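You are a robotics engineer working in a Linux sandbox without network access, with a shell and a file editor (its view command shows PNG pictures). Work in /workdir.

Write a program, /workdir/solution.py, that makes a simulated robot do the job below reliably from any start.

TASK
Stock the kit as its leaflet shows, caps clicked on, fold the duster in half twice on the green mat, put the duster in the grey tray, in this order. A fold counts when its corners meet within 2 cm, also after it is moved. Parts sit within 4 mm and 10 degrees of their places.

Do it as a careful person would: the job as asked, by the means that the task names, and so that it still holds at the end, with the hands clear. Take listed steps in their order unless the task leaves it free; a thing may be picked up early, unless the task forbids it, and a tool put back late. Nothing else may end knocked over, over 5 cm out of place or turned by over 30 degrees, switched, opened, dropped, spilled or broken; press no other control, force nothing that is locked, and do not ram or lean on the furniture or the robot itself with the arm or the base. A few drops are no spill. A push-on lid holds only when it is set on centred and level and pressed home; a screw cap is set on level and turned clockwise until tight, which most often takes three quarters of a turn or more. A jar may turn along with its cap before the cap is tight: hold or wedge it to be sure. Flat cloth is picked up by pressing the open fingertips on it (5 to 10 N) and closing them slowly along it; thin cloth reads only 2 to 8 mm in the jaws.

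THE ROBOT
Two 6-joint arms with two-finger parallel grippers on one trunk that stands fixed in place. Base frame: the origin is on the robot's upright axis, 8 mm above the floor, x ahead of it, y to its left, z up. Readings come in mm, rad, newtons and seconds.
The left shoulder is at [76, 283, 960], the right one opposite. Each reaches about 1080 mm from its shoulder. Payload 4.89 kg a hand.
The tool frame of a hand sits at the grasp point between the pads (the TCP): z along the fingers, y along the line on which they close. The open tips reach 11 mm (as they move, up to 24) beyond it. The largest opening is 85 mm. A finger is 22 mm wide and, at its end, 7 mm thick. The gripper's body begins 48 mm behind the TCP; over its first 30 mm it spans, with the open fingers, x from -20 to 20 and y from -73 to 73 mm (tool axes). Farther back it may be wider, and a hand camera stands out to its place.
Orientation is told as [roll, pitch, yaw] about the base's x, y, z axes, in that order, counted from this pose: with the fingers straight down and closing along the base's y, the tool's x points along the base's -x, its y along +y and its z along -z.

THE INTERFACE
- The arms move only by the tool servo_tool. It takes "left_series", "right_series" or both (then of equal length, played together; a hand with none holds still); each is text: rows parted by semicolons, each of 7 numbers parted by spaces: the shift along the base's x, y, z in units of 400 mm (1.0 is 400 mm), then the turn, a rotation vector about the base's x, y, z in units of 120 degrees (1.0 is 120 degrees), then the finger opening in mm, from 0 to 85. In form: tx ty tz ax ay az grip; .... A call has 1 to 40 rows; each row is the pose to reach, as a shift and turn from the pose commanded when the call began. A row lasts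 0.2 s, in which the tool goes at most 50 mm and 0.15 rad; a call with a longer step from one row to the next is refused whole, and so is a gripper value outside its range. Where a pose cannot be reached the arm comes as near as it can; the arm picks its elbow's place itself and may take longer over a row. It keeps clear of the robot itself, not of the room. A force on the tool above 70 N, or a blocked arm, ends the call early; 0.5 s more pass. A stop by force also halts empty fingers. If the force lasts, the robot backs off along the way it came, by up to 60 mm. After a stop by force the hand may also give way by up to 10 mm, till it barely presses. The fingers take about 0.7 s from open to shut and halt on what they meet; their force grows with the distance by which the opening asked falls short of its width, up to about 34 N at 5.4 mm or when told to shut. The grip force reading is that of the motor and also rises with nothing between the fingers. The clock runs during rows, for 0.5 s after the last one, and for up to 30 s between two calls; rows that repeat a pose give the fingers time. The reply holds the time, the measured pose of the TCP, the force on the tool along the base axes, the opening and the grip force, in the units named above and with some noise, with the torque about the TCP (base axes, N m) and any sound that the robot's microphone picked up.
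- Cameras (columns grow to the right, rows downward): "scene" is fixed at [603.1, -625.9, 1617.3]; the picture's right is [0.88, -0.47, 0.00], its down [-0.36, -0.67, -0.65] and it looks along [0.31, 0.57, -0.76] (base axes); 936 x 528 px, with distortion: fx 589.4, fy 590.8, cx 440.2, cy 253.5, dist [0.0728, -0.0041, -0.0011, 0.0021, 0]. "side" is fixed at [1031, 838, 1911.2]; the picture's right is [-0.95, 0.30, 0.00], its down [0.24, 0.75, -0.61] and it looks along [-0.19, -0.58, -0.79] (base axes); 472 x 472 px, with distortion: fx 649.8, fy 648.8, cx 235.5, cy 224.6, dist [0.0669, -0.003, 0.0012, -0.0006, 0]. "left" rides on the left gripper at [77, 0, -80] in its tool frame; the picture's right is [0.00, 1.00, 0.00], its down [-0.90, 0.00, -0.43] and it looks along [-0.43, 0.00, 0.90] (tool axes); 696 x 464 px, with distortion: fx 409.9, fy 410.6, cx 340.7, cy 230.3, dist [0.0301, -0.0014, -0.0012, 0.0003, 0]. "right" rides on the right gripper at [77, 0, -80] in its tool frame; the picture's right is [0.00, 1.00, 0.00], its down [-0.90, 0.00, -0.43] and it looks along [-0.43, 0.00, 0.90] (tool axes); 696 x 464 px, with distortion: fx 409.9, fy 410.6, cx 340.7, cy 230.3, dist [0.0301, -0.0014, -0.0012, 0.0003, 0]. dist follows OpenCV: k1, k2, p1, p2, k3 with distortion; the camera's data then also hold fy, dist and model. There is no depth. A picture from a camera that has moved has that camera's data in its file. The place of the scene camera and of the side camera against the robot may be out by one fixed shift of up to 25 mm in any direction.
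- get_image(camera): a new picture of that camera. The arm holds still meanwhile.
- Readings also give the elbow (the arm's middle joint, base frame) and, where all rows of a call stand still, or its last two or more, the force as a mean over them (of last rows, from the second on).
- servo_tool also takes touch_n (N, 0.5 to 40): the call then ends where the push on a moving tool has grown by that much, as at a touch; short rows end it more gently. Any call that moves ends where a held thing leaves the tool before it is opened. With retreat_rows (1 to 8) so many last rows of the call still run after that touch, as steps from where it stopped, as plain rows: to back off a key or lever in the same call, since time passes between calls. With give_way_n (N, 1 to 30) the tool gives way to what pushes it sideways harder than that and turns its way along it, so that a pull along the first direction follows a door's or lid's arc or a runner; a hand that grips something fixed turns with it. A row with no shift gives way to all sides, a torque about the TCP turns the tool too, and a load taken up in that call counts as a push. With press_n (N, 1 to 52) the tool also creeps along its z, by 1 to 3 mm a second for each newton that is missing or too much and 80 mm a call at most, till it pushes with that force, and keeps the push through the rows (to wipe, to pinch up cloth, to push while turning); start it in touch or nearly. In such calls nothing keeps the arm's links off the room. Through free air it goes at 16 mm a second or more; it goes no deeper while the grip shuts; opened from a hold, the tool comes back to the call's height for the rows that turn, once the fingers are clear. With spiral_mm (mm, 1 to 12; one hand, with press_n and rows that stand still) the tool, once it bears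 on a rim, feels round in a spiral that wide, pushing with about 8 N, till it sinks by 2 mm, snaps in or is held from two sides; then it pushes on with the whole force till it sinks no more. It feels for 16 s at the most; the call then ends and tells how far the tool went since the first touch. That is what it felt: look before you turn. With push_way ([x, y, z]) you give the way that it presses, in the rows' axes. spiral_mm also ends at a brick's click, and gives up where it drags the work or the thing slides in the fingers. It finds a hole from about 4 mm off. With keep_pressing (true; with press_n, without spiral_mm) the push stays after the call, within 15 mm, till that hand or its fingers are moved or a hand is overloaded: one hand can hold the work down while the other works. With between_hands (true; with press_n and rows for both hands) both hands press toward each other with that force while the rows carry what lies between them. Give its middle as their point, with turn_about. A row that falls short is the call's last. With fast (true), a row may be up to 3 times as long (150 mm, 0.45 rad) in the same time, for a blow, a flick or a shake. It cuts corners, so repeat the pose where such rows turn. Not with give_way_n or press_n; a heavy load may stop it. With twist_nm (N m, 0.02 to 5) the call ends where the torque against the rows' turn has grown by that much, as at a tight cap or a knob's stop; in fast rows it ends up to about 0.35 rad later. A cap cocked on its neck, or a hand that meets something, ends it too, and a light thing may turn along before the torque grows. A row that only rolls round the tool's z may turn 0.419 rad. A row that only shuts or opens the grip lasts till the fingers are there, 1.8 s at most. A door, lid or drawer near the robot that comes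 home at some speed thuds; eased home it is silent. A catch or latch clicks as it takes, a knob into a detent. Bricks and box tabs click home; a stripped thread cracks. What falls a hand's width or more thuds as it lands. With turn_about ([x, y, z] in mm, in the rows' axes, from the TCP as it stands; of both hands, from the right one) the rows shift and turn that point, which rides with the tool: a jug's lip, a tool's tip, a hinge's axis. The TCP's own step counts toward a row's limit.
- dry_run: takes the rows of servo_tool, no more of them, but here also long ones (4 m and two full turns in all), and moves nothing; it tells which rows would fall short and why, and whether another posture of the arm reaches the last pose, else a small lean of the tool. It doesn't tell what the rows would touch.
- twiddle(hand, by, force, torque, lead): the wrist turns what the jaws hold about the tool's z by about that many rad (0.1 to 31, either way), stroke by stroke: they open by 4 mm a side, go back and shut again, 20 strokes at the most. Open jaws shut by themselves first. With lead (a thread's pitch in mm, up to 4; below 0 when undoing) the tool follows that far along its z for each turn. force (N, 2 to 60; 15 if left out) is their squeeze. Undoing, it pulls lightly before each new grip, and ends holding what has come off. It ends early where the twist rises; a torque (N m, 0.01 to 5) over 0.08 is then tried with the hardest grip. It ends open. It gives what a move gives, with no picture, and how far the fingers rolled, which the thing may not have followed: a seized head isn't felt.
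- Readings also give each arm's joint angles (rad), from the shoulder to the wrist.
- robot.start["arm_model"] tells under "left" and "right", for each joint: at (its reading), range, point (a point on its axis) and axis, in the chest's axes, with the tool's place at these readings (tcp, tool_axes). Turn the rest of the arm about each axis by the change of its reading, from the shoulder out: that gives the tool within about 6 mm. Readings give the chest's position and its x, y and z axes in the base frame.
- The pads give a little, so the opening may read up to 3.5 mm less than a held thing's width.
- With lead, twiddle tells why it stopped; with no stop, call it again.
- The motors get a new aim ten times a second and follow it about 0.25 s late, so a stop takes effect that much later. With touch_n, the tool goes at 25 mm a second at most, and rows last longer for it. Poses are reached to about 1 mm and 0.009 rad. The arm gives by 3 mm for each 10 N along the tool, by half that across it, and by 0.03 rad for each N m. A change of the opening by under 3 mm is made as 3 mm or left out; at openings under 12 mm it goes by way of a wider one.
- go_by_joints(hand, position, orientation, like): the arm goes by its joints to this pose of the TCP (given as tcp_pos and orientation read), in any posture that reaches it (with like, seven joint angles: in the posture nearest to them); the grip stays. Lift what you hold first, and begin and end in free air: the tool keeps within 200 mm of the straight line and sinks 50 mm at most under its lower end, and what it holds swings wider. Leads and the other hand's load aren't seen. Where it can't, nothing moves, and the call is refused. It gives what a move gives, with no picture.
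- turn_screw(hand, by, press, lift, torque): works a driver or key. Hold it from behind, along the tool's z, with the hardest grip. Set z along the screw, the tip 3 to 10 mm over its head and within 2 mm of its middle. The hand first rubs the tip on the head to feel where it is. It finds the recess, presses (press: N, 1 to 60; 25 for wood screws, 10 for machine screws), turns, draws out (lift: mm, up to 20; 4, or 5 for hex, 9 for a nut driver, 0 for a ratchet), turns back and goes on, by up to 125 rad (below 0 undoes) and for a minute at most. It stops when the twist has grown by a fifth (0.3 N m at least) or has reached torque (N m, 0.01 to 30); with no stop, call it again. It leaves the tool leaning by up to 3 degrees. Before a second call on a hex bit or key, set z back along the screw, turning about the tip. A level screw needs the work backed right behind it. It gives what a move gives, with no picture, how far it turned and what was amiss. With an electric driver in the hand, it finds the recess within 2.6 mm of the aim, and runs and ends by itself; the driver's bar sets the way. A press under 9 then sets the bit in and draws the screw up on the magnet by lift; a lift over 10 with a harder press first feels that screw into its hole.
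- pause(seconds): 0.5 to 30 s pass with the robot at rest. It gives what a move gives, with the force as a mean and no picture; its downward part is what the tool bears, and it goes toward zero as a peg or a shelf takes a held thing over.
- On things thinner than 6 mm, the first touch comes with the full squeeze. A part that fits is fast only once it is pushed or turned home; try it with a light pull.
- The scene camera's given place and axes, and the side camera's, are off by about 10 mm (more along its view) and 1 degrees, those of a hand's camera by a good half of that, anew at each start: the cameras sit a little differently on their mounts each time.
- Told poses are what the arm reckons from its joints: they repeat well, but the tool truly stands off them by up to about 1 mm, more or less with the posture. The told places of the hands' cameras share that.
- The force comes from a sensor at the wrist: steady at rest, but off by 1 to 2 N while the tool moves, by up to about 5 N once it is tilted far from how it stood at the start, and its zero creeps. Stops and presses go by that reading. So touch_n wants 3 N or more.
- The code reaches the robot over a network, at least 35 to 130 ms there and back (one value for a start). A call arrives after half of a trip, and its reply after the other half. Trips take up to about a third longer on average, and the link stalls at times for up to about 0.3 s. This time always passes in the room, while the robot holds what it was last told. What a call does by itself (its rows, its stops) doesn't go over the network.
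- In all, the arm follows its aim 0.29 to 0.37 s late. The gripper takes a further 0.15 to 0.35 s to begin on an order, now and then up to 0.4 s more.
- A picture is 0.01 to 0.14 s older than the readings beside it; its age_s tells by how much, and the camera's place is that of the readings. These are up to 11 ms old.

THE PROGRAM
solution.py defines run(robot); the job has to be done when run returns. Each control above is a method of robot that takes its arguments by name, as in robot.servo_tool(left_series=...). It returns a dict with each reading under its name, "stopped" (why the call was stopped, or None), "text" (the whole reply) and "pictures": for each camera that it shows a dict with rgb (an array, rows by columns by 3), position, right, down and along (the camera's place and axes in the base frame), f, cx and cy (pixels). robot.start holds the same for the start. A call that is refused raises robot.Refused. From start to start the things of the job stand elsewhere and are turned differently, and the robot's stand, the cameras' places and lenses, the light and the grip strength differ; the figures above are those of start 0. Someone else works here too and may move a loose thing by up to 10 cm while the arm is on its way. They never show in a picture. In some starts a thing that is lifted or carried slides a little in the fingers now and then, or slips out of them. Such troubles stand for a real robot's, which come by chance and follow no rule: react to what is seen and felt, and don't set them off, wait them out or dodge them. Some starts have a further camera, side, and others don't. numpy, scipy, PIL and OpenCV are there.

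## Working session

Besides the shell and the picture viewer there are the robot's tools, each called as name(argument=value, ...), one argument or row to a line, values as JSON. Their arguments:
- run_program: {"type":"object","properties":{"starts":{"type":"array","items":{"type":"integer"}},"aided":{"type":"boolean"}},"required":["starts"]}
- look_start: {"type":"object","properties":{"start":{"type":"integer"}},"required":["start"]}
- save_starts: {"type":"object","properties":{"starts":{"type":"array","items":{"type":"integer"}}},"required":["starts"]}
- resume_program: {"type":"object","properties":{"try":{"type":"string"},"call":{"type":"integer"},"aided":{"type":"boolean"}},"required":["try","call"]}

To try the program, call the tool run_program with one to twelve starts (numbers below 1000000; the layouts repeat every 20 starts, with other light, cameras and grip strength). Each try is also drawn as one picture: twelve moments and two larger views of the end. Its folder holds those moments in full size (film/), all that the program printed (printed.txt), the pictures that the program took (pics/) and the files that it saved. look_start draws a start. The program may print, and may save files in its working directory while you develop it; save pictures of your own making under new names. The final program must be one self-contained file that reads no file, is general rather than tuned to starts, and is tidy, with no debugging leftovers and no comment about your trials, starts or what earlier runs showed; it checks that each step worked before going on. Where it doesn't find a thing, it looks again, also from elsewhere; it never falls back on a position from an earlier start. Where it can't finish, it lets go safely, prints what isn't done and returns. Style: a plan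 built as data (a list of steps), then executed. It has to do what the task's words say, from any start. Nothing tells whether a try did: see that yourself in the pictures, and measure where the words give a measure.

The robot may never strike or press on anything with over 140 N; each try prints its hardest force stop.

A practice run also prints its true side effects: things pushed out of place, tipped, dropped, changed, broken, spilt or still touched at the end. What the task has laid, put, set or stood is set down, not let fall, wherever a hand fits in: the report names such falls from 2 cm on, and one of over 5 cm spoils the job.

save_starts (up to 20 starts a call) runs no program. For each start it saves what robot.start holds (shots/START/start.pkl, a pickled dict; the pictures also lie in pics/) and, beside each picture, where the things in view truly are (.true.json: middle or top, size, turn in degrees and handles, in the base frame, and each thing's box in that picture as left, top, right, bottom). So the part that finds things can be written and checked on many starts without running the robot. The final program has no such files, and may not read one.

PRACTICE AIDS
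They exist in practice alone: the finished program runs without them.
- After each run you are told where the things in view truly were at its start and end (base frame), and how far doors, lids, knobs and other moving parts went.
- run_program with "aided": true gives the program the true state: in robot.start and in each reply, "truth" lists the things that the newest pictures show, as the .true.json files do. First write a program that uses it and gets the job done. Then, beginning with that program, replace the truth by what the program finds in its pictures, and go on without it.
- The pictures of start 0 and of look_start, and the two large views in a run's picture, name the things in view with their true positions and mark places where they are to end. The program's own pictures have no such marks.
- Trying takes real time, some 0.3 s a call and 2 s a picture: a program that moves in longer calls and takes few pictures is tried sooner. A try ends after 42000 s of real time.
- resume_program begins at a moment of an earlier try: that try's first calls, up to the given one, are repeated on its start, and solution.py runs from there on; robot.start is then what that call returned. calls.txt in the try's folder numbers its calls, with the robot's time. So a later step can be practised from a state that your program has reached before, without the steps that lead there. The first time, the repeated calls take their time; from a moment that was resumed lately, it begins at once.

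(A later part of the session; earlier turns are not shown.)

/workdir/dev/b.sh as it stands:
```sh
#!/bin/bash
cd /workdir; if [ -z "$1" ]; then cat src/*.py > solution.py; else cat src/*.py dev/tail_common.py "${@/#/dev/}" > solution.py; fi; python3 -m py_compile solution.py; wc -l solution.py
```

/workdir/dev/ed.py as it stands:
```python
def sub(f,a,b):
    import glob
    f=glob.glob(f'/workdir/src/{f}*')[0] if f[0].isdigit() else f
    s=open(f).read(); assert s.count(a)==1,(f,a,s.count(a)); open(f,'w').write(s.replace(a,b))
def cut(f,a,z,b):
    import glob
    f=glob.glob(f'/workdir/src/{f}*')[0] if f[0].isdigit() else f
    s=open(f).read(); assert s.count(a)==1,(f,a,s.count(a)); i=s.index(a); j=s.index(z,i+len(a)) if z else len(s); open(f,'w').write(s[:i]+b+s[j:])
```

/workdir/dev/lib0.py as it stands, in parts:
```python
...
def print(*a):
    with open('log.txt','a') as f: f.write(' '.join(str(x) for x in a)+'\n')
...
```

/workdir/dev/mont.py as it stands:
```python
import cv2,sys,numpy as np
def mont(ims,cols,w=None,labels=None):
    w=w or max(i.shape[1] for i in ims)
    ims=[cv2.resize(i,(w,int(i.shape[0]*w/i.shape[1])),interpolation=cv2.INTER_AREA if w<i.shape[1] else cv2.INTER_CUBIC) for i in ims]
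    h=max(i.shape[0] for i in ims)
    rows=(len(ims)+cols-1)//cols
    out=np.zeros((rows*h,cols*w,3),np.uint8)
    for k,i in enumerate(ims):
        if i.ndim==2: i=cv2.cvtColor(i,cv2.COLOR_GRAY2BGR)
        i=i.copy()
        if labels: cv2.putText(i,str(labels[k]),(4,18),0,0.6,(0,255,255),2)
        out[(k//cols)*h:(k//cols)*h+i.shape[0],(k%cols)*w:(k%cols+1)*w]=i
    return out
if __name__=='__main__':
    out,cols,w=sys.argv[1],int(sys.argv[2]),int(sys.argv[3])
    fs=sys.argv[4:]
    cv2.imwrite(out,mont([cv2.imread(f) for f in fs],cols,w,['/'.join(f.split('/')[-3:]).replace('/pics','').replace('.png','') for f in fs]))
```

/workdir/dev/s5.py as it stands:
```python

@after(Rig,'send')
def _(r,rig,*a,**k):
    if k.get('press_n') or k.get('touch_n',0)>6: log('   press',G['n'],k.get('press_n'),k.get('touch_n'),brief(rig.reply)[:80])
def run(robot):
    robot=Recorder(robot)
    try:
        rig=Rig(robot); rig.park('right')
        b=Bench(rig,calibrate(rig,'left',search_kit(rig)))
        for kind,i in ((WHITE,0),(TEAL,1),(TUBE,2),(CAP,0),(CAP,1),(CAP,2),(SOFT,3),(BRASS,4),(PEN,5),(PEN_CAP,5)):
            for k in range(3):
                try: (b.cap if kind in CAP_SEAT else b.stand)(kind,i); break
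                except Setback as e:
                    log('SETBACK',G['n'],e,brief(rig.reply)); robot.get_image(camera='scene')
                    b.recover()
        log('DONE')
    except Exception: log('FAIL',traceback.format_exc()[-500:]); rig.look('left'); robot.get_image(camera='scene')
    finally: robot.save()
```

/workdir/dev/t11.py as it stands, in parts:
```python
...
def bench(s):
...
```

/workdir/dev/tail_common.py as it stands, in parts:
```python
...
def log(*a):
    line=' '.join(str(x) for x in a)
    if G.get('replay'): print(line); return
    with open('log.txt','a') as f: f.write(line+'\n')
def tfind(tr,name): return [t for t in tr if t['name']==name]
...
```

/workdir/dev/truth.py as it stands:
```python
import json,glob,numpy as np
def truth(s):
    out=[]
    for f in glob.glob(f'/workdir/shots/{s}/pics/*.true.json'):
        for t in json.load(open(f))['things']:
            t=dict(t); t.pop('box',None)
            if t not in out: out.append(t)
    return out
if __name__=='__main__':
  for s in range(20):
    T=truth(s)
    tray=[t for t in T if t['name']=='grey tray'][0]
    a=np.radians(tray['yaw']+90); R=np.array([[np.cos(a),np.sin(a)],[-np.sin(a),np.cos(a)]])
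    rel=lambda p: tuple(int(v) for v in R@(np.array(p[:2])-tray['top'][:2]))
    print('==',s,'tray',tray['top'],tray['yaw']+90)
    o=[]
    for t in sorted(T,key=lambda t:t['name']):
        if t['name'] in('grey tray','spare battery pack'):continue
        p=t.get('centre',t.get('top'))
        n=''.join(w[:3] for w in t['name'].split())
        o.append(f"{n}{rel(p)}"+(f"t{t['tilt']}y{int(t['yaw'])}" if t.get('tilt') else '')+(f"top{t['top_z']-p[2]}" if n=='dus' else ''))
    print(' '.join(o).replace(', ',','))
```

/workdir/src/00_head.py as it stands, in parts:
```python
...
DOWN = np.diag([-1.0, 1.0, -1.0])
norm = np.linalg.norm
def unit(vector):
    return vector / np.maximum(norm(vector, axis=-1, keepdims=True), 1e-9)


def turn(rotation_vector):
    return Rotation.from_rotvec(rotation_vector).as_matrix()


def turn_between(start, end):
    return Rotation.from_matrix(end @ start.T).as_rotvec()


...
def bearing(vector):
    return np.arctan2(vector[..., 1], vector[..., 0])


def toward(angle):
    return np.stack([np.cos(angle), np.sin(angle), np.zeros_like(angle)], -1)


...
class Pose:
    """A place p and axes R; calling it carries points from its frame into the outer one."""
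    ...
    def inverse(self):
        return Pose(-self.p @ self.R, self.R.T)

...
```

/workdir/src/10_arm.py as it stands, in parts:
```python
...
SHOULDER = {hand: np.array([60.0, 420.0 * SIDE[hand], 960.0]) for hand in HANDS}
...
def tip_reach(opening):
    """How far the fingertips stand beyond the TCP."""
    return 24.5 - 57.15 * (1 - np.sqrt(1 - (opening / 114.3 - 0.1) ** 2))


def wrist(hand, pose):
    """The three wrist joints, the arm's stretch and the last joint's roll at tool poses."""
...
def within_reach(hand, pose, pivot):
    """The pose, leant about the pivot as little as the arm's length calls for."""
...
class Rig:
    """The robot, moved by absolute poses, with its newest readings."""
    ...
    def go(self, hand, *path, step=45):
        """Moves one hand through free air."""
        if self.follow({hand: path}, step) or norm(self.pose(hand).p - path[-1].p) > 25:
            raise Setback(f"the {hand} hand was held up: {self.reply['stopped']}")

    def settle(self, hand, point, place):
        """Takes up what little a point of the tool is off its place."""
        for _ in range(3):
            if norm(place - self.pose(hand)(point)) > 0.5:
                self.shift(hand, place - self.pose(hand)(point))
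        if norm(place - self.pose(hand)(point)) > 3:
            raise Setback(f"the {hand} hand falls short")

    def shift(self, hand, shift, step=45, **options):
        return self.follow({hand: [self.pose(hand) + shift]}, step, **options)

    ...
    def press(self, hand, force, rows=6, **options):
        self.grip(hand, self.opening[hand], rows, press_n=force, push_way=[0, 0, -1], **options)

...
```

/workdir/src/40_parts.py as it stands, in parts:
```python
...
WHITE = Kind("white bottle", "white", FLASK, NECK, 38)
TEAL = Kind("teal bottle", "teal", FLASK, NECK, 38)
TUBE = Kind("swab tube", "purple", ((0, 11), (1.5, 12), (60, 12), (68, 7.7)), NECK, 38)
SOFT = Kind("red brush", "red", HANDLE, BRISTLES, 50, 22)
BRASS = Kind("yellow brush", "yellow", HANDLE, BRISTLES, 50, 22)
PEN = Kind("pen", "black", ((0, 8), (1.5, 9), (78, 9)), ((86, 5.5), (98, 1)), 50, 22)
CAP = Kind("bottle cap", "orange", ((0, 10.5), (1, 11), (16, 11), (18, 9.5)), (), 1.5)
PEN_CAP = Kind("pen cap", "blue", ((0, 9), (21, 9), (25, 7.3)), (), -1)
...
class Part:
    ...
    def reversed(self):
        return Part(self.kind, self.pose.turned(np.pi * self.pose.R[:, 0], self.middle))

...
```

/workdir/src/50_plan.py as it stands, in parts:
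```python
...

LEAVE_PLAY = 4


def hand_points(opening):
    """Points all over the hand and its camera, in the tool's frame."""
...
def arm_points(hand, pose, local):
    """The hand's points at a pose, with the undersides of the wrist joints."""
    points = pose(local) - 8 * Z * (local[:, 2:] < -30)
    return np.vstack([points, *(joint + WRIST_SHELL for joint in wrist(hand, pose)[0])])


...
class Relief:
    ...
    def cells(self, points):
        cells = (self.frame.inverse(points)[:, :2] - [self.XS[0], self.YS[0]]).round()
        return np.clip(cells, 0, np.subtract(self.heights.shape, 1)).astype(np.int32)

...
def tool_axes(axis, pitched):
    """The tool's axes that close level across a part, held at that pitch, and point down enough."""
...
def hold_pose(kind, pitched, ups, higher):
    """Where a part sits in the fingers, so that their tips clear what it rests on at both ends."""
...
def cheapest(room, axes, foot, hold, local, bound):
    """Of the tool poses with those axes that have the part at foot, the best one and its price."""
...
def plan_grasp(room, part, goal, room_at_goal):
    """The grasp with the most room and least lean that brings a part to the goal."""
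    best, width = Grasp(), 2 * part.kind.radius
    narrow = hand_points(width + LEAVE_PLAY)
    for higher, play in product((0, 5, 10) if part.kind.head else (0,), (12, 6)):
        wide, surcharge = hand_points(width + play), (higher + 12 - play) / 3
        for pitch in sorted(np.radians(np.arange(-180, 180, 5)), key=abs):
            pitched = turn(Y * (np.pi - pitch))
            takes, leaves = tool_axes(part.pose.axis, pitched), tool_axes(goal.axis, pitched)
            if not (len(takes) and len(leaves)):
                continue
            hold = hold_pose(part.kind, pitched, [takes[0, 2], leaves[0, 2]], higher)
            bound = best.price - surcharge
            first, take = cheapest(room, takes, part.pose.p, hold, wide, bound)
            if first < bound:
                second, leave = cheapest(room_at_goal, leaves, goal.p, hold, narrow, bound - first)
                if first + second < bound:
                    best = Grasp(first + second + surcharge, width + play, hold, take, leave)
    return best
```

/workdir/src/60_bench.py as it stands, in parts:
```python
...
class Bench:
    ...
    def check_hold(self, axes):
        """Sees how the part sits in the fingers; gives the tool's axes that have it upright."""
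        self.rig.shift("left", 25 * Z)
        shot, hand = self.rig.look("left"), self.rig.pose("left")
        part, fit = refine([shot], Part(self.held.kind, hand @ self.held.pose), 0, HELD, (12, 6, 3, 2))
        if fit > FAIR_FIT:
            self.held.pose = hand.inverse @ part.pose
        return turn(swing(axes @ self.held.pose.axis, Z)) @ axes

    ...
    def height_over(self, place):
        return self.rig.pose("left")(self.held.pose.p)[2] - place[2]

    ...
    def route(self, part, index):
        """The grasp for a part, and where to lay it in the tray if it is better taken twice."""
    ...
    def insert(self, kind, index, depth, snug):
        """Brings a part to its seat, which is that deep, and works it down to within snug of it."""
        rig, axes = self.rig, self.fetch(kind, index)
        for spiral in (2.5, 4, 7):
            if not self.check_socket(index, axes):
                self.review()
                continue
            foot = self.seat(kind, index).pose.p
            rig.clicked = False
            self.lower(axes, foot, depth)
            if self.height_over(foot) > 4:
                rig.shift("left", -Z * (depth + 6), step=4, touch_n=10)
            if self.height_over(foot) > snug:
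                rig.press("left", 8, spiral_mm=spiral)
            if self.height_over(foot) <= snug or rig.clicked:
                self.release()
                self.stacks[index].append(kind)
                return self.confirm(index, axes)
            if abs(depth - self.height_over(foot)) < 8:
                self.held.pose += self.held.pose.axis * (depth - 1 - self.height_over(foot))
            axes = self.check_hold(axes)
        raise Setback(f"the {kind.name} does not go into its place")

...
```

```bash
cd /workdir && python3 dev/mont.py /tmp/m.png 2 700 runs/023_start22/pics/344_left.png runs/023_start22/pics/345_scene.png
cat > dev/t17.py <<'E'
from t11 import *
b=bench(2)
for kind,i in ((WHITE,0),(TEAL,1),(TUBE,2),(CAP,0),(CAP,1),(CAP,2),(SOFT,3),(BRASS,4),(PEN,5)): b.stacks[i].append(kind)
b.loose=[p for p in b.loose if p.kind is PEN_CAP]
p=b.loose[0]; print(b.kit.p,b.kit.inverse(p.middle),p.pose.axis,p.middle)
for q in (p,p.reversed()):
    b.loose=[q]
    g,st=b.route(q,5); print(q.pose.axis,g.price,st is not None)
    room=b.room(q)
    for pitch in range(-180,180,15):
        pitched=turn(Y*(np.pi-np.radians(pitch))); takes=tool_axes(q.pose.axis,pitched)
        if not len(takes): continue
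        hold=hold_pose(q.kind,pitched,[takes[0,2]]*2,0); loc=hand_points(24)
        for ax in takes:
            pose=Pose(q.pose.p-ax@hold.p,ax); _,s,r=wrist('left',pose); pts=arm_points('left',pose,loc); R=room.layers[0][0]
            d=R.heights[tuple(R.cells(pts).T)]+R.frame.p[2]-pts[:,2]; k=d.argmax()
            print(pitch,round(s),round(r,2),d.max().round(1),loc[k] if k<len(loc) else 'wrist',b.kit.inverse(pts[k]))
E
cd dev && python3 t17.py
```

```text
[687. 162. 742.] [-99.53 147.42   9.  ] [-0.99 -0.14  0.  ] [598. 316. 751.]
[-0.99 -0.14  0.  ] inf False
-135 642 -3.09 5.5 [-11.    25.5   18.15] [-104.42  120.31   21.48]
-120 576 -3.07 9.1 [-11.    25.5   18.15] [-105.38  120.1    17.91]
-105 506 -3.06 13.8 [-11.    25.5   18.15] [-105.57  120.06   13.23]
-90 436 -3.04 19.2 [-11.    25.5   18.15] [-104.98  120.19    7.75]
-75 373 -3.03 19.5 [-11.    25.5   18.15] [-103.67  120.47    7.54]
-60 324 -3.03 16.8 [-11.    25.5   14.38] [-103.56  120.49   10.19]
-45 302 -3.04 15.7 [-11.   25.5  10.6] [-104.47  120.3    11.26]
30 315 0.08 32.1 [102. -22. -82.] [-226.5    97.94  -32.11]
45 302 0.1 15.7 [ 11.  -25.5  10.6] [-104.47  120.3    11.26]
60 324 0.11 16.8 [ 11.   -25.5   14.38] [-103.56  120.49   10.19]
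75 373 0.11 19.5 [ 11.   -25.5   18.15] [-103.67  120.47    7.54]
90 436 0.1 19.2 [ 11.   -25.5   18.15] [-104.98  120.19    7.75]
105 506 0.08 13.8 [ 11.   -25.5   18.15] [-105.57  120.06   13.23]
120 576 0.07 9.1 [ 11.   -25.5   18.15] [-105.38  120.1    17.91]
135 642 0.05 5.5 [ 11.   -25.5   18.15] [-104.42  120.31   21.48]
[ 0.99  0.14 -0.  ] 24.057034060913715 False
-135 302 0.1 15.7 [ 11.  -25.5  10.6] [-104.47  120.3    11.26]
-120 324 0.11 16.8 [ 11.   -25.5   14.38] [-103.56  120.49   10.19]
-105 373 0.11 19.5 [ 11.   -25.5   18.15] [-103.67  120.47    7.54]
-90 436 0.1 19.2 [ 11.   -25.5   18.15] [-104.98  120.19    7.75]
-75 506 0.08 13.8 [ 11.   -25.5   18.15] [-105.57  120.06   13.23]
-60 576 0.07 9.1 [ 11.   -25.5   18.15] [-105.38  120.1    17.91]
-45 642 0.05 5.5 [ 11.   -25.5   18.15] [-104.42  120.31   21.48]
45 642 -3.09 5.5 [-11.    25.5   18.15] [-104.42  120.31   21.48]
60 576 -3.07 9.1 [-11.    25.5   18.15] [-105.38  120.1    17.91]
75 506 -3.06 13.8 [-11.    25.5   18.15] [-105.57  120.06   13.23]
90 436 -3.04 19.2 [-11.    25.5   18.15] [-104.98  120.19    7.75]
105 373 -3.03 19.5 [-11.    25.5   18.15] [-103.67  120.47    7.54]
120 324 -3.03 16.8 [-11.    25.5   14.38] [-103.56  120.49   10.19]
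135 302 -3.04 15.7 [-11.   25.5  10.6] [-104.47  120.3    11.26]
150 315 -3.06 16.7 [-11.    25.5    6.82] [-106.03  119.96   10.29]
```

View /tmp/m.png

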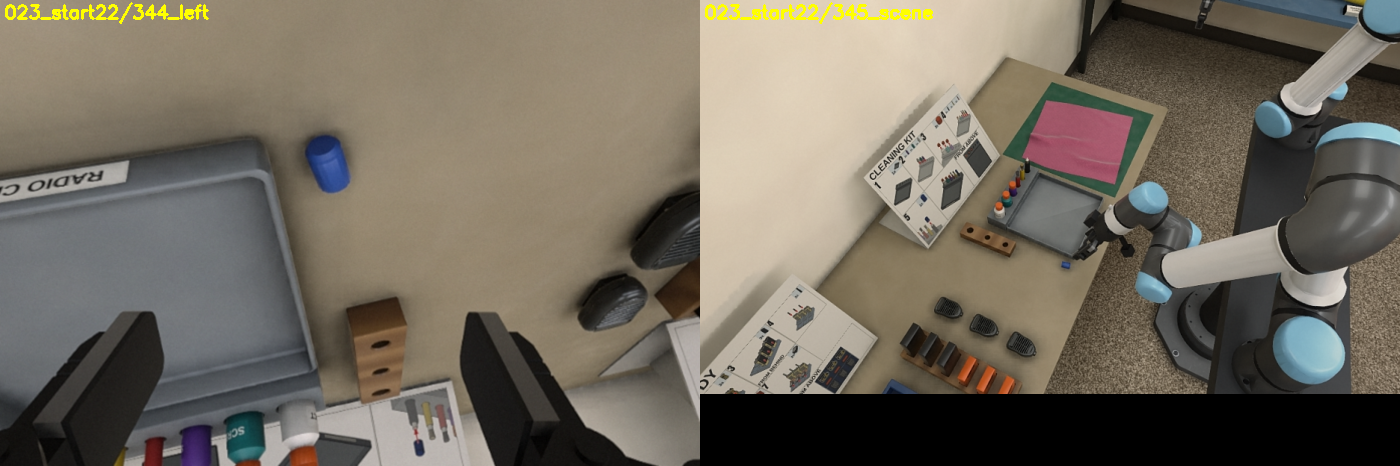

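```bash
cd /workdir && for d in runs/021* runs/022* runs/023*; do echo == $d; awk '/take .* pen cap/{f=1} f' $d/log.txt | grep -vE 'track' | cut -c1-130 | head -22; done
```

```text
== runs/021_start13
 take 249 pen cap price 13.0 lean 0.63 0.87 [ 0.7  0.2 -1. ] tilt 90/89 yaw 106.0/-173 17.8 18.2
  lower 257 9.1 [ 1.   0.6 -1.5] tilt 1/0
   press 6 t=385.0 p=[959.7, -26.0, 843.8] F=[1.1, 1.2, 6.3] w=17.8 gf=18.3 
     ! 265 heard: snap
   press 20 t=395.5 p=[972.4, -21.6, 854.8] F=[3.8, 1.3, 15.9] w=0.0 gf=21.5 ['heard: snap']
DONE
== runs/021_start3
 take 247 pen cap price 12.2 lean 0.79 0.79 [ 0.4  0.8 -1. ] tilt 90/89 yaw 96.0/5 17.9 33.2
  lower 253 9.8 [ 0.9  0.9 -0. ] tilt 0/1
   press 6 t=367.7 p=[751.0, -114.0, 859.6] F=[-1.3, 0.6, 5.9] w=17.9 gf=33.5 
   press 20 t=377.4 p=[762.8, -104.2, 864.6] F=[0.3, 3.1, 15.2] w=0.0 gf=30.0 
   press 32 t=379.3 p=[768.1, -100.2, 856.8] F=[3.7, 5.8, 29.0] w=0.0 gf=30.5 
   press 45 t=381.1 p=[772.1, -97.3, 853.0] F=[4.8, 8.6, 47.5] w=0.0 gf=31.4 
Traceback (most recent call last):
  File "solution.py", line 1148, in run
    (b.cap if kind in CAP_SEAT else b.stock)(kind,i)
    ~~~~~~~~~~~~~~~~~~~~~~~~~~~~~~~~~~~~~~~~^^^^^^^^
  File "solution.py", line 1081, in cap
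    raise Setback(f"the {kind.name} has not clicked")
<run_path>.Setback: the pen cap has not clicked

== runs/022_start10
 take 250 pen cap price 10.6 lean 0.73 0.79 [-0.2 -0.4 -2.3] tilt 90/88 yaw -17.0/73 18.0 28.4
  lower 259 10.1 [ 1.6 -0.2  0.2] tilt 2/0
   press 260 None 11 t=396.3 p=[819.3, -206.0, 866.0] F=[-1.7, -0.7, 2.6] w=18.0 gf=28.8 ['stopped in
     ! 261 the left tool went since the first touch: [3.4, -2.3, -8.5]
     ! 261 stopped in row 6 (left hand): it sank and bears again, or is held from two sides; the commanded pose is now th
   press 261 9 None t=411.6 p=[822.6, -208.5, 857.4] F=[-2.2, 0.1, 2.5] w=18.0 gf=28.1 ['the left to
     ! 271 heard: snap
   press 271 None 24 t=425.6 p=[840.5, -200.8, 882.7] F=[-1.0, 0.0, 2.3] w=0.0 gf=24.5 ['heard: snap'
DONE
== runs/022_start18
 take 297 pen cap price 0.4 lean 0.01 0.0 [ 0.8  0.6 -0.1] tilt 90/89 yaw 143.0/56 17.5 21.0
  lower 300 0.0 [ 1.8  0.4 -0.6] tilt 91/90 yaw 32.0/-0
  bore 305 0.43 [ 2.6 -0.1  0.1] tilt 90/91 yaw 90.0/-0
 take 314 pen cap price 8.4 lean 0.81 0.79 [ 0.7  0.  -0.9] tilt 90/91 yaw 90.0/0 17.2 20.7
  lower 320 10.1 [1.1 0.5 1. ] tilt 1/0
   press 321 None 11 t=560.8 p=[679.8, 231.8, 865.5] F=[1.0, -0.4, 0.2] w=17.5 gf=20.2 ['stopped in r
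     ! 322 the left tool went since the first touch: [-2.8, 0.0, -8.5]
     ! 322 stopped in row 6 (left hand): it sank and bears again, or is held from two sides; the commanded pose is now th
   press 322 9 None t=569.2 p=[676.6, 232.1, 856.8] F=[1.5, -0.7, 1.7] w=17.2 gf=21.0 ['the left too
     ! 332 heard: snap
   press 332 None 24 t=584.8 p=[691.0, 253.2, 879.0] F=[0.5, -0.2, 3.4] w=0.0 gf=25.8 ['heard: snap',
DONE
== runs/022_start2
== runs/022_start6
== runs/022_start7
 take 290 pen cap price 13.0 lean 0.8 0.79 [-0.2  0.  -2. ] tilt 90/89 yaw 23.0/-58 18.0 24.1
  lower 295 -1.0 [-0.4 -0.2 -2.8] tilt 92/90 yaw 175.0/90
  bore 300 0.72 [ 0.2 -2.8 -1.1] tilt 90/91 yaw -179.0/-89
 take 308 pen cap price 9.1 lean 0.74 0.79 [-0.2 -0.2 -2. ] tilt 90/88 yaw -179.0/91 17.3 24.2
FAIL o_tool(**series, **options)
                 ~~~~~~~~~~~~~~~~~~~~~^^^^^^^^^^^^^^^^^^^^^
  File "solution.py", line 1121, in call
    G['n']+=1; r=getattr(s.robot,name)(**kw); s.note(name,kw,r); return r
                 ~~~~~~~~~~~~~~~~~~~~~^^^^^^
           ~~~~~~~~~~~~^^
Refused: row 6 steps farther than a row can; nothing moved

== runs/022_start9
== runs/023_start22
== runs/023_start24
 take 256 pen cap price 8.3 lean 0.54 0.96 [-0.3 -0.6 -0.4] tilt 90/87 yaw -114.0/154 18.0 35.8
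  lower 263 10.2 [ 0.3  0.8 -0.8] tilt 3/0
   press 264 None 10 t=402.8 p=[752.6, 176.0, 854.6] F=[0.1, 1.0, 0.8] w=18.0 gf=35.3 ['stopped in ro
     ! 265 the left tool went since the first touch: [-1.5, -0.4, 0.1]
   press 265 8 None t=420.1 p=[751.3, 175.4, 854.8] F=[0.2, 0.7, 6.5] w=18.0 gf=36.3 ['the left tool
  HOLD 268 [-1.1  1.9 -0.1] tilt 2/11
  lower 277 11.1 [-0.5  1.6 -0.9] tilt 13/0 yaw -85.0/136
   press 278 None 10 t=435.3 p=[750.3, 176.4, 858.1] F=[0.0, 0.8, 1.2] w=18.0 gf=35.7 ['stopped in ro
     ! 279 the left tool went since the first touch: [0.2, 4.2, -6.4]
     ! 279 stopped in row 6 (left hand): it sank and bears again, or is held from two sides; the commanded pose is now th
   press 279 8 None t=444.1 p=[750.7, 180.4, 851.9] F=[-0.2, 1.3, 0.9] w=18.0 gf=35.7 ['the left too
     ! 288 heard: snap
   press 288 None 24 t=459.3 p=[752.6, 196.0, 871.9] F=[-0.5, 0.2, 2.5] w=0.0 gf=31.8 ['heard: snap',
DONE
== runs/023_start27
 take 321 pen cap price 3.7 lean 0.02 0.0 [ 1.1  0.1 -1.2] tilt 90/89 yaw -117.0/-59 17.9 20.0
  lower 324 -1.6 [ 1.7  0.1 -2.6] tilt 91/90 yaw -82.0/0
  bore 329 0.52 [ 1.3 -0.1 -0.3] tilt 90/91 yaw -90.0/0
 take 338 pen cap price 8.3 lean 0.8 0.79 [ 0.5  0.1 -0.9] tilt 90/90 yaw -90.0/-0 17.2 18.0
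  lower 347 10.4 [ 1.2  1.  -0. ] tilt 0/0
   press 348 None 10 t=507.3 p=[719.4, 8.9, 862.4] F=[0.1, -0.1, 2.1] w=17.2 gf=17.9 ['stopped in row
     ! 349 the left tool went since the first touch: [-1.2, 0.1, -0.1]
   press 349 8 None t=524.5 p=[718.4, 8.4, 862.3] F=[0.9, 0.5, 8.4] w=17.2 gf=18.4 ['the left tool w
  HOLD 352 [ 7.9  6.  -0.5] tilt 1/1
  lower 359 19.7 [ 7.   6.9 -0.7] tilt 1/0
   press 360 None 10 t=535.0 p=[713.3, 2.7, 871.9] F=[-0.4, -0.2, 0.5] w=17.2 gf=18.3 ['stopped in ro
     ! 361 the left tool went since the first touch: [-4.9, 1.1, -10.2]
     ! 361 stopped in row 6 (left hand): it sank and bears again, or is held from two sides; the commanded pose is now th
   press 361 8 None t=546.5 p=[707.7, 3.1, 861.8] F=[0.7, 0.3, 2.3] w=17.2 gf=18.0 ['the left tool w
  HOLD 364 [ 8.   7.6 -0.3] tilt 3/2
  lower 372 19.1 [ 8.5  7.1 -1.3] tilt 0/0
   press 373 None 10 t=558.0 p=[712.8, 3.5, 871.3] F=[0.5, 0.1, 0.1] w=17.2 gf=18.0 ['stopped in row 
     ! 374 the left tool went since the first touch: [2.4, 0.0, -9.9]
     ! 374 stopped in row 6 (left hand): it sank and bears again, or is held from two sides; the commanded pose is now th
   press 374 8 None t=564.6 p=[715.3, 3.4, 860.2] F=[0.3, 0.5, 2.2] w=17.2 gf=17.3 ['the left tool w
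  HOLD 377 [ 3.4  4.6 -0. ] tilt 14/3 yaw -119.0/-85
SETBACK 377 the pen cap does not go into its place t=566.6 p=[715.3, 3.0, 885.3] F=[0.6, 0.0, -0.6] w=17.2 gf=17.9 
== runs/023_start29
 take 256 pen cap price 8.1 lean 0.77 0.79 [ 0.7 -0.2 -1.5] tilt 90/89 yaw -63.0/22 18.0 34.9
  lower 265 1.9 [ 0.6  0.1 -0.1] tilt 1/1
     ! 273 heard: snap
   press 273 None 24 t=410.3 p=[749.9, 173.3, 866.8] F=[0.4, -0.1, 2.9] w=0.0 gf=27.7 ['heard: snap',
DONE
```

```bash
cd /workdir && cat > dev/s6.py <<'E'
def run(robot):
    rig=Rig.__new__(Rig); rig.robot=robot; rig.reply=robot.start; rig.clicked=False; rig.opening={'left':11,'right':85}
    p0=rig.pose('left')
    for sp in (4,5.5,7,9):
        out=[]
        for k in range(6):
            off=1.2*toward(k*np.pi/3+sp)
            rig.shift('left',Z*(p0.p[2]+14-rig.pose('left').p[2]),step=8)
            rig.go('left',p0+(off+Z*14)); rig.settle('left',0*Z,p0.p+off+Z*14)
            rig.shift('left',-Z*26,touch_n=4); d0=rig.pose('left').p[2]-p0.p[2]; t=rig.reply['time_s']
            if d0>-4: rig.press('left',8,spiral_mm=sp)
            d=rig.pose('left').p-p0.p-off
            out.append(f"{d0:.0f}>{d[2]:.0f} r{norm(d[:2]):.1f} t{rig.reply['time_s']-t:.0f}")
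        log(sp,' | '.join(out),rig.clicked)
E
dev/b.sh s6.py; sed -n 345,350p runs/023_start27/calls.txt | cut -c1-150;  sed -n 262,266p runs/023_start24/calls.txt | cut -c1-150
```

```text
1241 solution.py
345 503.5 s servo_tool
346 504.4 s servo_tool
347 506.0 s servo_tool
348 507.3 s servo_tool
349 524.5 s servo_tool
350 525.4 s servo_tool
262 399.8 s servo_tool
263 401.5 s servo_tool
264 402.8 s servo_tool
265 420.1 s servo_tool
266 421.1 s servo_tool
```

resume_program(
  try="023_start27",
  call=347,
  aided=true,
)

```text
start 27: the program ran to its end; ended at 925 s after 147 calls; force stops 0; side effects: clean pen cap is still touched; picture: runs/024_start27/film.png
truly, at the start (base frame, mm): contact cleaner bottle middle [684.0, 344.0, 781.0], turned -180.0 degrees; screen cleaner bottle middle [877.0, 428.0, 781.0], turned -48.0 degrees; swab tube middle [793.0, 368.0, 781.0], turned 138.0 degrees; soft brush middle [706.0, 282.0, 799.0], turned -99.0 degrees; brass brush middle [765.0, 273.0, 799.0], turned -99.0 degrees; contact pen middle [824.0, 263.0, 796.0], turned -99.0 degrees; bottle cap middle [630.0, 354.0, 750.0], turned 55.0 degrees; bottle cap middle [723.0, 391.0, 750.0], turned -125.0 degrees; bottle cap middle [550.0, 418.0, 750.0], turned -56.0 degrees; pen cap middle [858.0, 322.0, 750.0], turned -59.0 degrees; duster middle [606.0, -241.0, 743.0], its own corners [[437.0, -81.0, 743.0], [438.0, -408.0, 742.0], [773.0, -394.0, 742.0], [770.0, -93.0, 742.0]], 97% lying open; green mat top [604.0, -227.0, 741.0], turned -99.0 degrees; grey tray top [598.0, 139.0, 745.0], turned -99.0 degrees; small microphone middle [577.0, 563.0, 756.0], turned -102.0 degrees; small microphone middle [687.0, 545.0, 756.0], turned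 -97.0 degrees; brush holder middle [765.0, 273.0, 755.0], turned -99.0 degrees
truly, at the end (base frame, mm): contact cleaner bottle middle [761.0, 207.0, 789.0], turned 158.0 degrees; screen cleaner bottle middle [753.0, 162.0, 789.0], turned -138.0 degrees; swab tube middle [747.0, 121.0, 789.0], turned 36.0 degrees; soft brush middle [741.0, 86.0, 801.0], turned 176.0 degrees; brass brush middle [736.0, 55.0, 801.0], turned -171.0 degrees; contact pen middle [730.0, 19.0, 798.0], turned -104.0 degrees; bottle cap middle [761.0, 207.0, 826.0], turned 86.0 degrees; bottle cap middle [753.0, 162.0, 826.0], turned 130.0 degrees; bottle cap middle [747.0, 121.0, 826.0], turned -146.0 degrees; pen cap middle [729.0, 19.0, 841.0], turned -119.0 degrees; duster middle [606.0, -241.0, 743.0], its own corners [[437.0, -81.0, 743.0], [438.0, -408.0, 742.0], [773.0, -394.0, 742.0], [770.0, -93.0, 742.0]], 97% lying open; green mat top [604.0, -227.0, 741.0], turned -99.0 degrees; grey tray top [598.0, 138.0, 745.0], turned -99.0 degrees; cleaning kit middle [630.0, 133.0, 761.0], turned -99.0 degrees; brush holder middle [765.0, 273.0, 755.0], turned -99.0 degrees; cleaning kit leaflet middle [990.0, 180.0, 874.0], turned -99.0 degrees
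```

resume_program(
  try="023_start24",
  call=263,
  aided=true,
)

```text
start 24: the program ran to its end; ended at 853 s after 135 calls; force stops 0; side effects: clean pen cap is still touched; picture: runs/025_start24/film.png
truly, at the start (base frame, mm): contact cleaner bottle middle [626.0, 589.0, 777.0], turned -76.0 degrees; screen cleaner bottle middle [403.0, 317.0, 777.0], turned 67.0 degrees; swab tube middle [437.0, 425.0, 777.0], turned -132.0 degrees; soft brush middle [539.0, 464.0, 795.0], turned -72.0 degrees; brass brush middle [596.0, 483.0, 795.0], turned -72.0 degrees; contact pen middle [653.0, 502.0, 792.0], turned -72.0 degrees; bottle cap middle [523.0, 596.0, 746.0], turned 77.0 degrees; bottle cap middle [838.0, 622.0, 746.0], turned 82.0 degrees; bottle cap middle [386.0, 500.0, 746.0], turned 22.0 degrees; pen cap middle [485.0, 540.0, 746.0], turned -31.0 degrees; duster middle [730.0, -69.0, 739.0], its own corners [[509.0, 4.0, 739.0], [649.0, -292.0, 738.0], [946.0, -138.0, 739.0], [816.0, 134.0, 738.0]], 96% lying open; green mat top [727.0, -81.0, 738.0], turned -77.0 degrees; grey tray top [582.0, 255.0, 741.0], turned -77.0 degrees; tall battery pack middle [510.0, 787.0, 799.0], turned -77.0 degrees; small microphone middle [509.0, 664.0, 752.0], turned -75.0 degrees; spare battery pack middle [459.0, 775.0, 780.0], turned -77.0 degrees
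truly, at the end (base frame, mm): contact cleaner bottle middle [707.0, 380.0, 785.0], turned -100.0 degrees; screen cleaner bottle middle [717.0, 336.0, 785.0], turned 1.0 degrees; swab tube middle [726.0, 294.0, 785.0], turned 138.0 degrees; soft brush middle [735.0, 261.0, 797.0], turned -150.0 degrees; brass brush middle [742.0, 229.0, 797.0], turned -138.0 degrees; contact pen middle [750.0, 196.0, 794.0], turned -61.0 degrees; bottle cap middle [707.0, 380.0, 822.0], turned 11.0 degrees; bottle cap middle [717.0, 336.0, 822.0], turned 33.0 degrees; bottle cap middle [726.0, 294.0, 822.0], turned -69.0 degrees; pen cap middle [749.0, 198.0, 837.0], turned -76.0 degrees; duster middle [730.0, -69.0, 739.0], its own corners [[509.0, 4.0, 739.0], [649.0, -292.0, 738.0], [946.0, -138.0, 739.0], [816.0, 134.0, 738.0]], 96% lying open; green mat top [727.0, -81.0, 738.0], turned -77.0 degrees; grey tray top [582.0, 254.0, 741.0], turned -77.0 degrees; cleaning kit middle [614.0, 262.0, 757.0], turned -77.0 degrees; cleaning kit leaflet middle [960.0, 357.0, 870.0], turned -77.0 degrees; brush holder middle [596.0, 483.0, 751.0], turned -72.0 degrees
```

```bash
cd /workdir && cat runs/024*/log.txt runs/025*/log.txt
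```

```text
4 -9>-9 r1.0 t0 | -0>-9 r3.8 t13 | -0>-8 r3.7 t14 | 0>-9 r3.1 t13 | -0>-9 r4.1 t12 | -0>-9 r3.7 t10 False
5.5 -0>-9 r1.9 t4 | -0>-9 r4.1 t13 | 0>-9 r5.0 t12 | -0>-9 r3.9 t10 | -0>-9 r5.3 t16 | -0>-9 r4.3 t15 False
7 -0>-9 r5.2 t12 | -0>-9 r3.6 t12 | -9>-9 r0.4 t0 | -0>-9 r4.7 t16 | -0>-9 r3.9 t16 | -0>-9 r4.8 t12 False
9 -0>-9 r3.7 t12 | -0>-9 r5.9 t16 | -0>-9 r5.0 t15 | -0>-9 r4.1 t14 | -1>-9 r5.4 t12 | -0>-9 r3.0 t12 False
4 0>-0 r0.4 t17 | 0>0 r0.6 t17 | -0>-0 r0.4 t17 | -0>-9 r5.1 t13 | -0>-9 r3.8 t13 | -0>-9 r4.7 t15 False
5.5 10>-9 r5.8 t15 | -0>-9 r5.2 t14 | -0>-9 r5.3 t13 | 10>-1 r2.6 t4 | -0>-9 r6.3 t15 | -0>-9 r5.9 t14 False
7 -0>-8 r4.6 t15 | 10>-1 r1.9 t4 | -0>-9 r5.3 t16 | -0>-9 r5.4 t15 | -0>-9 r5.4 t15 | -0>-9 r5.1 t15 False
9 -0>-9 r4.1 t11 | 10>-1 r0.9 t4 | 0>-9 r5.4 t15 | -1>-9 r5.1 t14 | -1>-9 r4.1 t14 | -1>-9 r3.8 t14 False
```

```bash
cd /workdir/dev && python3 - <<'E'
from ed import *
sub('60','''        for spiral in (2.5, 4, 7):
''','''        for _ in range(3):
''')
sub('60','''            if self.height_over(foot) > snug:
                rig.press("left", 8, spiral_mm=spiral)
''','''            for spiral in (7, 9):
                if self.height_over(foot) > snug and not rig.clicked:
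                    rig.press("left", 8, spiral_mm=spiral)
''')
sub('60','''            axes = self.check_hold(axes)
''','''            rig.shift("left", 25 * Z)
            axes = self.check_hold(axes) if kind.head else axes
''')
sub('60','''        self.rig.shift("left", 25 * Z)
        shot, hand''','''        shot, hand''')
sub('50','''    for higher, play in product((0, 5, 10) if part.kind.head else (0,), (12, 6)):
        wide, surcharge = hand_points(width + play), (higher + 12 - play) / 3
''','''    for higher, (play, aside) in product((0, 5, 10) if part.kind.head else (0,), APPROACHES):
        wide, surcharge = hand_points(width + play), (higher + 12 - play) / 3 + 2 * abs(aside)
''')
sub('50','''cheapest(room, takes, part.pose.p, hold, wide, bound)''','''cheapest(room, takes, part.pose.p, hold + Y * aside, wide, bound)''')
sub('50','''LEAVE_PLAY = 4
''','''# The play between a part and the open fingers, and how far off their middle it may lie.
APPROACHES = [(12, 0), (6, 0), (6, -3), (6, 3)]
LEAVE_PLAY = 4
''')
E
./b.sh s5.py; python3 t17.py | grep -E 'True|False'; ls /workdir/shots
```

```text
1248 solution.py
[-0.99 -0.14  0.  ] 16.149611357862508 True
[ 0.99  0.14 -0.  ] 24.05554342723898 False
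0
1
10
11
12
13
14
15
16
17
18
19
2
3
4
5
6
7
8
9
```

save_starts(
  starts=[40,41,42,43,44,45,46,47,48,49,50,51,52,53,54,55,56,57,58,59],
)

```text
shots/40: start.pkl, pics/000_scene.true.json, pics/000_right.true.json, pics/000_left.true.json, pics/000_side.true.json
shots/41: start.pkl, pics/000_scene.true.json, pics/000_right.true.json, pics/000_left.true.json, pics/000_side.true.json
shots/42: start.pkl, pics/000_scene.true.json, pics/000_right.true.json, pics/000_left.true.json, pics/000_side.true.json
shots/43: start.pkl, pics/000_scene.true.json, pics/000_right.true.json, pics/000_left.true.json, pics/000_side.true.json
shots/44: start.pkl, pics/000_scene.true.json, pics/000_right.true.json, pics/000_left.true.json, pics/000_side.true.json
shots/45: start.pkl, pics/000_scene.true.json, pics/000_right.true.json, pics/000_left.true.json, pics/000_side.true.json
shots/46: start.pkl, pics/000_scene.true.json, pics/000_right.true.json, pics/000_left.true.json, pics/000_side.true.json
shots/47: start.pkl, pics/000_scene.true.json, pics/000_right.true.json, pics/000_left.true.json, pics/000_side.true.json
shots/48: start.pkl, pics/000_scene.true.json, pics/000_right.true.json, pics/000_left.true.json, pics/000_side.true.json
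shots/49: start.pkl, pics/000_scene.true.json, pics/000_right.true.json, pics/000_left.true.json, pics/000_side.true.json
shots/50: start.pkl, pics/000_scene.true.json, pics/000_right.true.json, pics/000_left.true.json, pics/000_side.true.json
shots/51: start.pkl, pics/000_scene.true.json, pics/000_right.true.json, pics/000_left.true.json, pics/000_side.true.json
shots/52: start.pkl, pics/000_scene.true.json, pics/000_right.true.json, pics/000_left.true.json, pics/000_side.true.json
shots/53: start.pkl, pics/000_scene.true.json, pics/000_right.true.json, pics/000_left.true.json, pics/000_side.true.json
shots/54: start.pkl, pics/000_scene.true.json, pics/000_right.true.json, pics/000_left.true.json, pics/000_side.true.json
shots/55: start.pkl, pics/000_scene.true.json, pics/000_right.true.json, pics/000_left.true.json, pics/000_side.true.json
shots/56: start.pkl, pics/000_scene.true.json, pics/000_right.true.json, pics/000_left.true.json, pics/000_side.true.json
shots/57: start.pkl, pics/000_scene.true.json, pics/000_right.true.json, pics/000_left.true.json, pics/000_side.true.json
shots/58: start.pkl, pics/000_scene.true.json, pics/000_right.true.json, pics/000_left.true.json, pics/000_side.true.json
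shots/59: start.pkl, pics/000_scene.true.json, pics/000_right.true.json, pics/000_left.true.json, pics/000_side.true.json
```

```bash
cd /workdir/dev && cat > t18.py <<'E'
from t11 import *
def lean(h,P,axes,g=0):
    pose=Pose(P-axes[:,2]*tip_reach(g),axes)
    try: q=within_reach(h,pose,P)
    except Setback: return 9
    v=turn_between(pose.R,q.R); return v@unit(np.cross(P-SHOULDER[h],Z))
def frames(s):
    T=truth(s); t=tfind(T,'grey tray')[0]; kit=Pose(np.array(t['top'])-4*Z,turn(Z*np.radians(t['yaw']+90)))
    m=tfind(T,'green mat')[0]; M=Pose(np.array(m['top'],float),turn(Z*np.radians(m['yaw']+90)))
    return kit,M,np.array(tfind(T,'duster')[0]['own_corners'])
if __name__=='__main__':
  for s in sorted([*range(20),*range(40,60)],key=lambda s:(s%20,s)):
    kit,M,C=frames(s); A=M.R@DOWN
    L=[lean('left',C[0]+M.R@[28,-12,0],A,40),lean('right',C[1]+M.R@[28,12,0],A,40),lean('left',M([-180,188,315]),A),lean('right',M([-180,-118,315]),A),lean('left',M([-20,188,145]),A),
       lean('left',M([-170,180,0]),A),lean('right',M([-30,180,0]),A),lean('left',M([-170,-70,0]),A),lean('right',M([-170,-70,0]),A),lean('right',kit([50,60,14]),A),lean('right',kit([50,-80,170]),A),lean('left',kit([-60,60,14]),A)]
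    print(f'{s:2d}',kit.p.astype(int),int(np.degrees(bearing(kit.R[:,0]))),kit.inverse(M.p).round().astype(int),' '.join(f'{l:.2f}' if abs(l)>.005 else '  . ' for l in L),M.inverse(C)[:,:2].round().astype(int).ravel())
E
python3 t18.py
```

```text
 0 [781 111 727] 1 [  67 -359    0]   .    .    .    .  0.05   .    .  0.22   .  0.23 0.02   .  [-195  127 -136 -195  191 -122  135  174]
40 [680 159 735] 1 [  67 -359    0]   .    .    .    .    .    .    .    .    .  0.05   .    .  [-195  127 -136 -195  191 -122  135  174]
 1 [621 170 741] 7 [  67 -360    1]   .    .    .    .    .    .    .    .    .    .    .    .  [-179  143 -121 -179  207 -107  151  190]
41 [621 170 736] 7 [  67 -360    0]   .    .    .    .    .    .    .    .    .    .    .    .  [-179  143 -121 -179  207 -107  151  190]
 2 [687 162 742] -4 [  66 -360    0]   .    .    .    .    .    .    .    .    .  0.08   .    .  [-192  159 -144 -164  186 -103  140  194]
42 [687 162 745] -4 [  66 -360    0]   .    .    .    .    .    .    .    .    .  0.08   .    .  [-192  159 -144 -164  186 -103  140  194]
 3 [636  22 739] -12 [  68 -360    1]   .    .    .    .    .    .    .    .    .    .    .    .  [-187  155 -138 -168  191 -105  143  193]
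43 [636  22 729] -12 [  68 -360    0]   .    .    .    .    .    .    .    .    .    .    .    .  [-187  155 -139 -169  191 -106  143  192]
 4 [582 255 744] 13 [  66 -360    0]   .    .    .    .    .    .    .    .    .  0.07   .    .  [-193  132 -123 -188  201 -105  135  189]
44 [582 255 745] 13 [  66 -360    0]   .    .    .    .    .    .    .    .    .  0.07   .    .  [-193  132 -123 -188  201 -105  135  189]
 5 [542 397 734] 13 [  63 -360    0]   .    .    .    .    .    .    .    .    .  0.48 0.16   .  [-189  116 -127 -205  200 -129  140  166]
45 [542 397 732] 13 [  63 -360    0]   .    .    .    .    .    .    .    .    .  0.49 0.16   .  [-189  116 -127 -205  200 -129  140  166]
 6 [747 106 725] 3 [  65 -360    1]   .    .    .    .    .    .    .  0.19   .  0.11   .    .  [-189  146 -138 -178  191 -113  143  184]
46 [747 106 726] 3 [  65 -360    0]   .    .    .    .    .    .    .  0.19   .  0.11   .    .  [-189  146 -138 -178  191 -113  143  184]
 7 [795 106 727] -9 [  63 -361    1]   .    .    .    .  0.01   .    .  0.01   .  0.27   .    .  [-188  119 -136 -205  194 -138  143  158]
47 [598 138 731] -9 [  63 -360    1]   .    .    .    .    .    .    .    .    .    .    .    .  [-188  118 -136 -205  193 -139  143  158]
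 8 [568  77 742] 1 [  67 -360    0]   .    .    .    .    .    .    .    .    .    .    .    .  [-194  155 -137 -168  190  -96  137  200]
48 [568  77 737] 1 [  67 -360    0]   .    .    .    .    .    .    .    .    .    .    .    .  [-194  155 -137 -168  190  -96  137  200]
 9 [583 246 743] 7 [  64 -360    0]   .    .    .    .    .    .    .    .    .  0.05   .    .  [-205  115 -138 -206  187 -125  124  170]
49 [583 246 741] 7 [  64 -360    1]   .    .    .    .    .    .    .    .    .  0.05   .    .  [-205  115 -138 -206  187 -125  124  170]
10 [708 -77 745] -12 [  63 -360    0]   .    .    .    .  0.18   .    .  0.37   .    .    .    .  [-181  130 -140 -194  191 -139  151  160]
50 [708 -77 737] -12 [  63 -360    0]   .    .    .    .  0.17   .    .  0.37   .    .    .    .  [-181  130 -140 -194  191 -139  151  160]
11 [611 258 741] 13 [  66 -360    1]   .    .    .    .    .    .    .    .    .  0.15   .    .  [-195  128 -137 -194  190 -122  135  174]
51 [611 258 727] 13 [  66 -360    0]   .    .    .    .    .    .    .    .    .  0.14   .    .  [-195  128 -137 -194  190 -122  135  174]
12 [652 209 733] 9 [  66 -360    0]   .    .    .    .    .    .    .    .    .  0.11   .    .  [-189  162 -141 -162  188 -101  143  197]
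52 [652 209 734] 9 [  66 -360    1]   .    .    .    .    .    .    .    .    .  0.11   .    .  [-189  162 -141 -162  188 -101  143  197]
13 [846 100 726] -9 [  64 -360    1]   .    .    .    .  0.17   .    .  0.12   .  0.45 0.14   .  [-194  129 -140 -193  189 -124  136  173]
53 [846 100 727] -9 [  64 -360    0]   .    .    .    .  0.17   .    .  0.12   .  0.45 0.14   .  [-194  129 -140 -193  189 -124  136  173]
14 [628  35 740] -15 [  66 -360    1]   .    .    .    .    .    .    .    .    .    .    .    .  [-188  162 -143 -162  187 -104  143  195]
54 [628  35 742] -15 [  66 -360    0]   .    .    .    .    .    .    .    .    .    .    .    .  [-188  162 -143 -162  187 -104  143  195]
15 [780  44 727] 8 [  67 -360    0]   .    .  0.03   .  0.23   .    .  0.73   .  0.06   .    .  [-179  146 -127 -177  203 -110  151  187]
55 [610 171 737] 8 [  67 -360    0]   .    .    .    .    .    .    .    .    .    .    .    .  [-178  146 -127 -177  203 -110  151  187]
16 [700  89 743] -9 [  64 -360    1]   .    .    .    .    .    .    .    .    .    .    .    .  [-195  129 -139 -193  190 -123  136  173]
56 [700  89 739] -9 [  64 -360    1]   .    .    .    .    .    .    .    .    .    .    .    .  [-195  129 -139 -193  190 -123  136  173]
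17 [751 168 728] 1 [  64 -360    0]   .    .    .    .    .    .    .    .    .  0.28 0.04   .  [-194  128 -138 -194  190 -123  136  174]
57 [751 168 728] 1 [  64 -360    1]   .    .    .    .    .    .    .    .    .  0.28 0.04   .  [-194  128 -138 -194  190 -123  136  174]
18 [522 319 744] 9 [  68 -359    0]   .    .    .    .    .    .    .    .    .  0.14   .    .  [-190  139 -129 -182  199 -107  141  188]
58 [522 319 744] 9 [  68 -359    0]   .    .    .    .    .    .    .    .    .  0.14   .    .  [-190  139 -129 -183  198 -108  141  187]
19 [733 145 726] 6 [  64 -360    1]   .    .    .    .    .    .    .  0.10   .  0.16   .    .  [-190  142 -139 -182  190 -117  141  180]
59 [569 279 735] 6 [  64 -360    0]   .    .    .    .    .    .    .    .    .  0.12   .    .  [-190  142 -140 -182  190 -117  141  180]
```

```bash
cd /workdir && cat runs/014*/log.txt | cut -c1-170; ls runs/014*/pics/*.png | tr '\n' ' '; python3 dev/mont.py /tmp/m.png 3 600 $(ls runs/014*/pics/*.png | grep -v 000_ | tail -14 | head -12)
```

```text
edge left t=64.2 p=[483.2, -146.7, 767.2] F=[1.3, 3.7, 5.5] w=3.6 gf=14.9 []
edge right t=75.1 p=[601.3, -173.8, 767.0] F=[0.5, 4.4, 7.6] w=3.1 gf=11.0 []
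([[-172, 20, 125], [-171, -145, 3], [-174, -142, 2], [-172, 20, 115]], 147.0, 0.29) 3.6 3.1
([[-172, -59, 55], [-171, -145, 3], [-174, -142, 2], [-172, -59, 45]], 77.0, 0.27)
([[-172, -92, 15], [-171, -145, 4], [-174, -142, 2], [-173, -92, 6]], 37.0, 0.26)
([[-168, -124, 27], [-174, -145, 5], [-174, -142, 2], [-175, -107, 22]], 27.0, 0.26)
spread right t=97.4 p=[545.4, -434.4, 763.5] F=[-1.8, -0.7, 0.8] w=64.3 gf=0.3 []
([[-176, -148, 23], [-175, -146, 4], [-174, -142, 2], [-179, -137, 23]], 27.0, 0.25)
spread right t=106.8 p=[415.0, -399.0, 763.3] F=[-0.8, 1.5, 2.7] w=64.3 gf=0.9 []
([[-178, -163, 2], [-175, -146, 2], [-174, -142, 2], [-179, -162, 8]], 18.0, 0.26)
spread right t=116.3 p=[415.0, -398.6, 763.2] F=[-0.8, 2.6, 3.4] w=64.3 gf=1.5 []
([[-177, -167, 2], [-175, -147, 2], [-174, -142, 2], [-176, -168, 15]], 19.0, 0.27)
[[-179.0, 8.0, 9.0], [-177.0, -167.0, 4.0], [-13.0, -172.0, 6.0], [-11.0, 4.0, 7.0]]
edge left t=130.0 p=[447.2, -318.6, 769.6] F=[-0.3, 4.2, 8.8] w=4.1 gf=41.7 []
([[-176, -171, 4], [-175, -151, 2], [-175, -143, 2], [-176, -167, 14]], 35.0, 0.25)
edge right t=139.1 p=[556.7, -349.6, 767.7] F=[-0.8, 4.9, 7.0] w=3.1 gf=42.0 []
([[-176, -172, 5], [-175, -151, 2], [-175, -143, 2], [-175, -168, 15]], 36.0, 0.22)
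([[-165, -109, 10], [-166, -89, 22], [-158, -86, 15], [-164, -125, 30]], 187.0, 0.06) 3.6 3.1
([[-148, 262, 5], [-150, 278, 5], [-142, 284, 5], [-145, 244, 10]], 168.0, 0.06)
([[-149, 265, 16], [-150, 282, 7], [-143, 284, 5], [-152, 266, 19]], 45.0, 0.22)
([[-153, 268, 16], [-153, 287, 7], [-146, 289, 5], [-155, 271, 19]], 31.0, 0.26) [[-160.0, 434.0, 23.0], [-153.0, 268.0, 16.0], [8.0, 270.0, 18.0], [1.0, 439.0, 8.0]]
runs/014_start14/pics/040_left.png runs/014_start14/pics/059_left.png runs/014_start14/pics/060_right.png runs/014_start14/pics/063_left.png runs/014_start14/pics/064_right.png runs/014_start14/pics/073_right.png runs/014_start14/pics/081_right.png runs/014_start14/pics/088_right.png runs/014_start14/pics/090_right.png runs/014_start14/pics/099_left.png runs/014_start14/pics/105_right.png runs/014_start14/pics/112_left.png runs/014_start14/pics/115_left.png runs/014_start14/pics/116_right.png 
```

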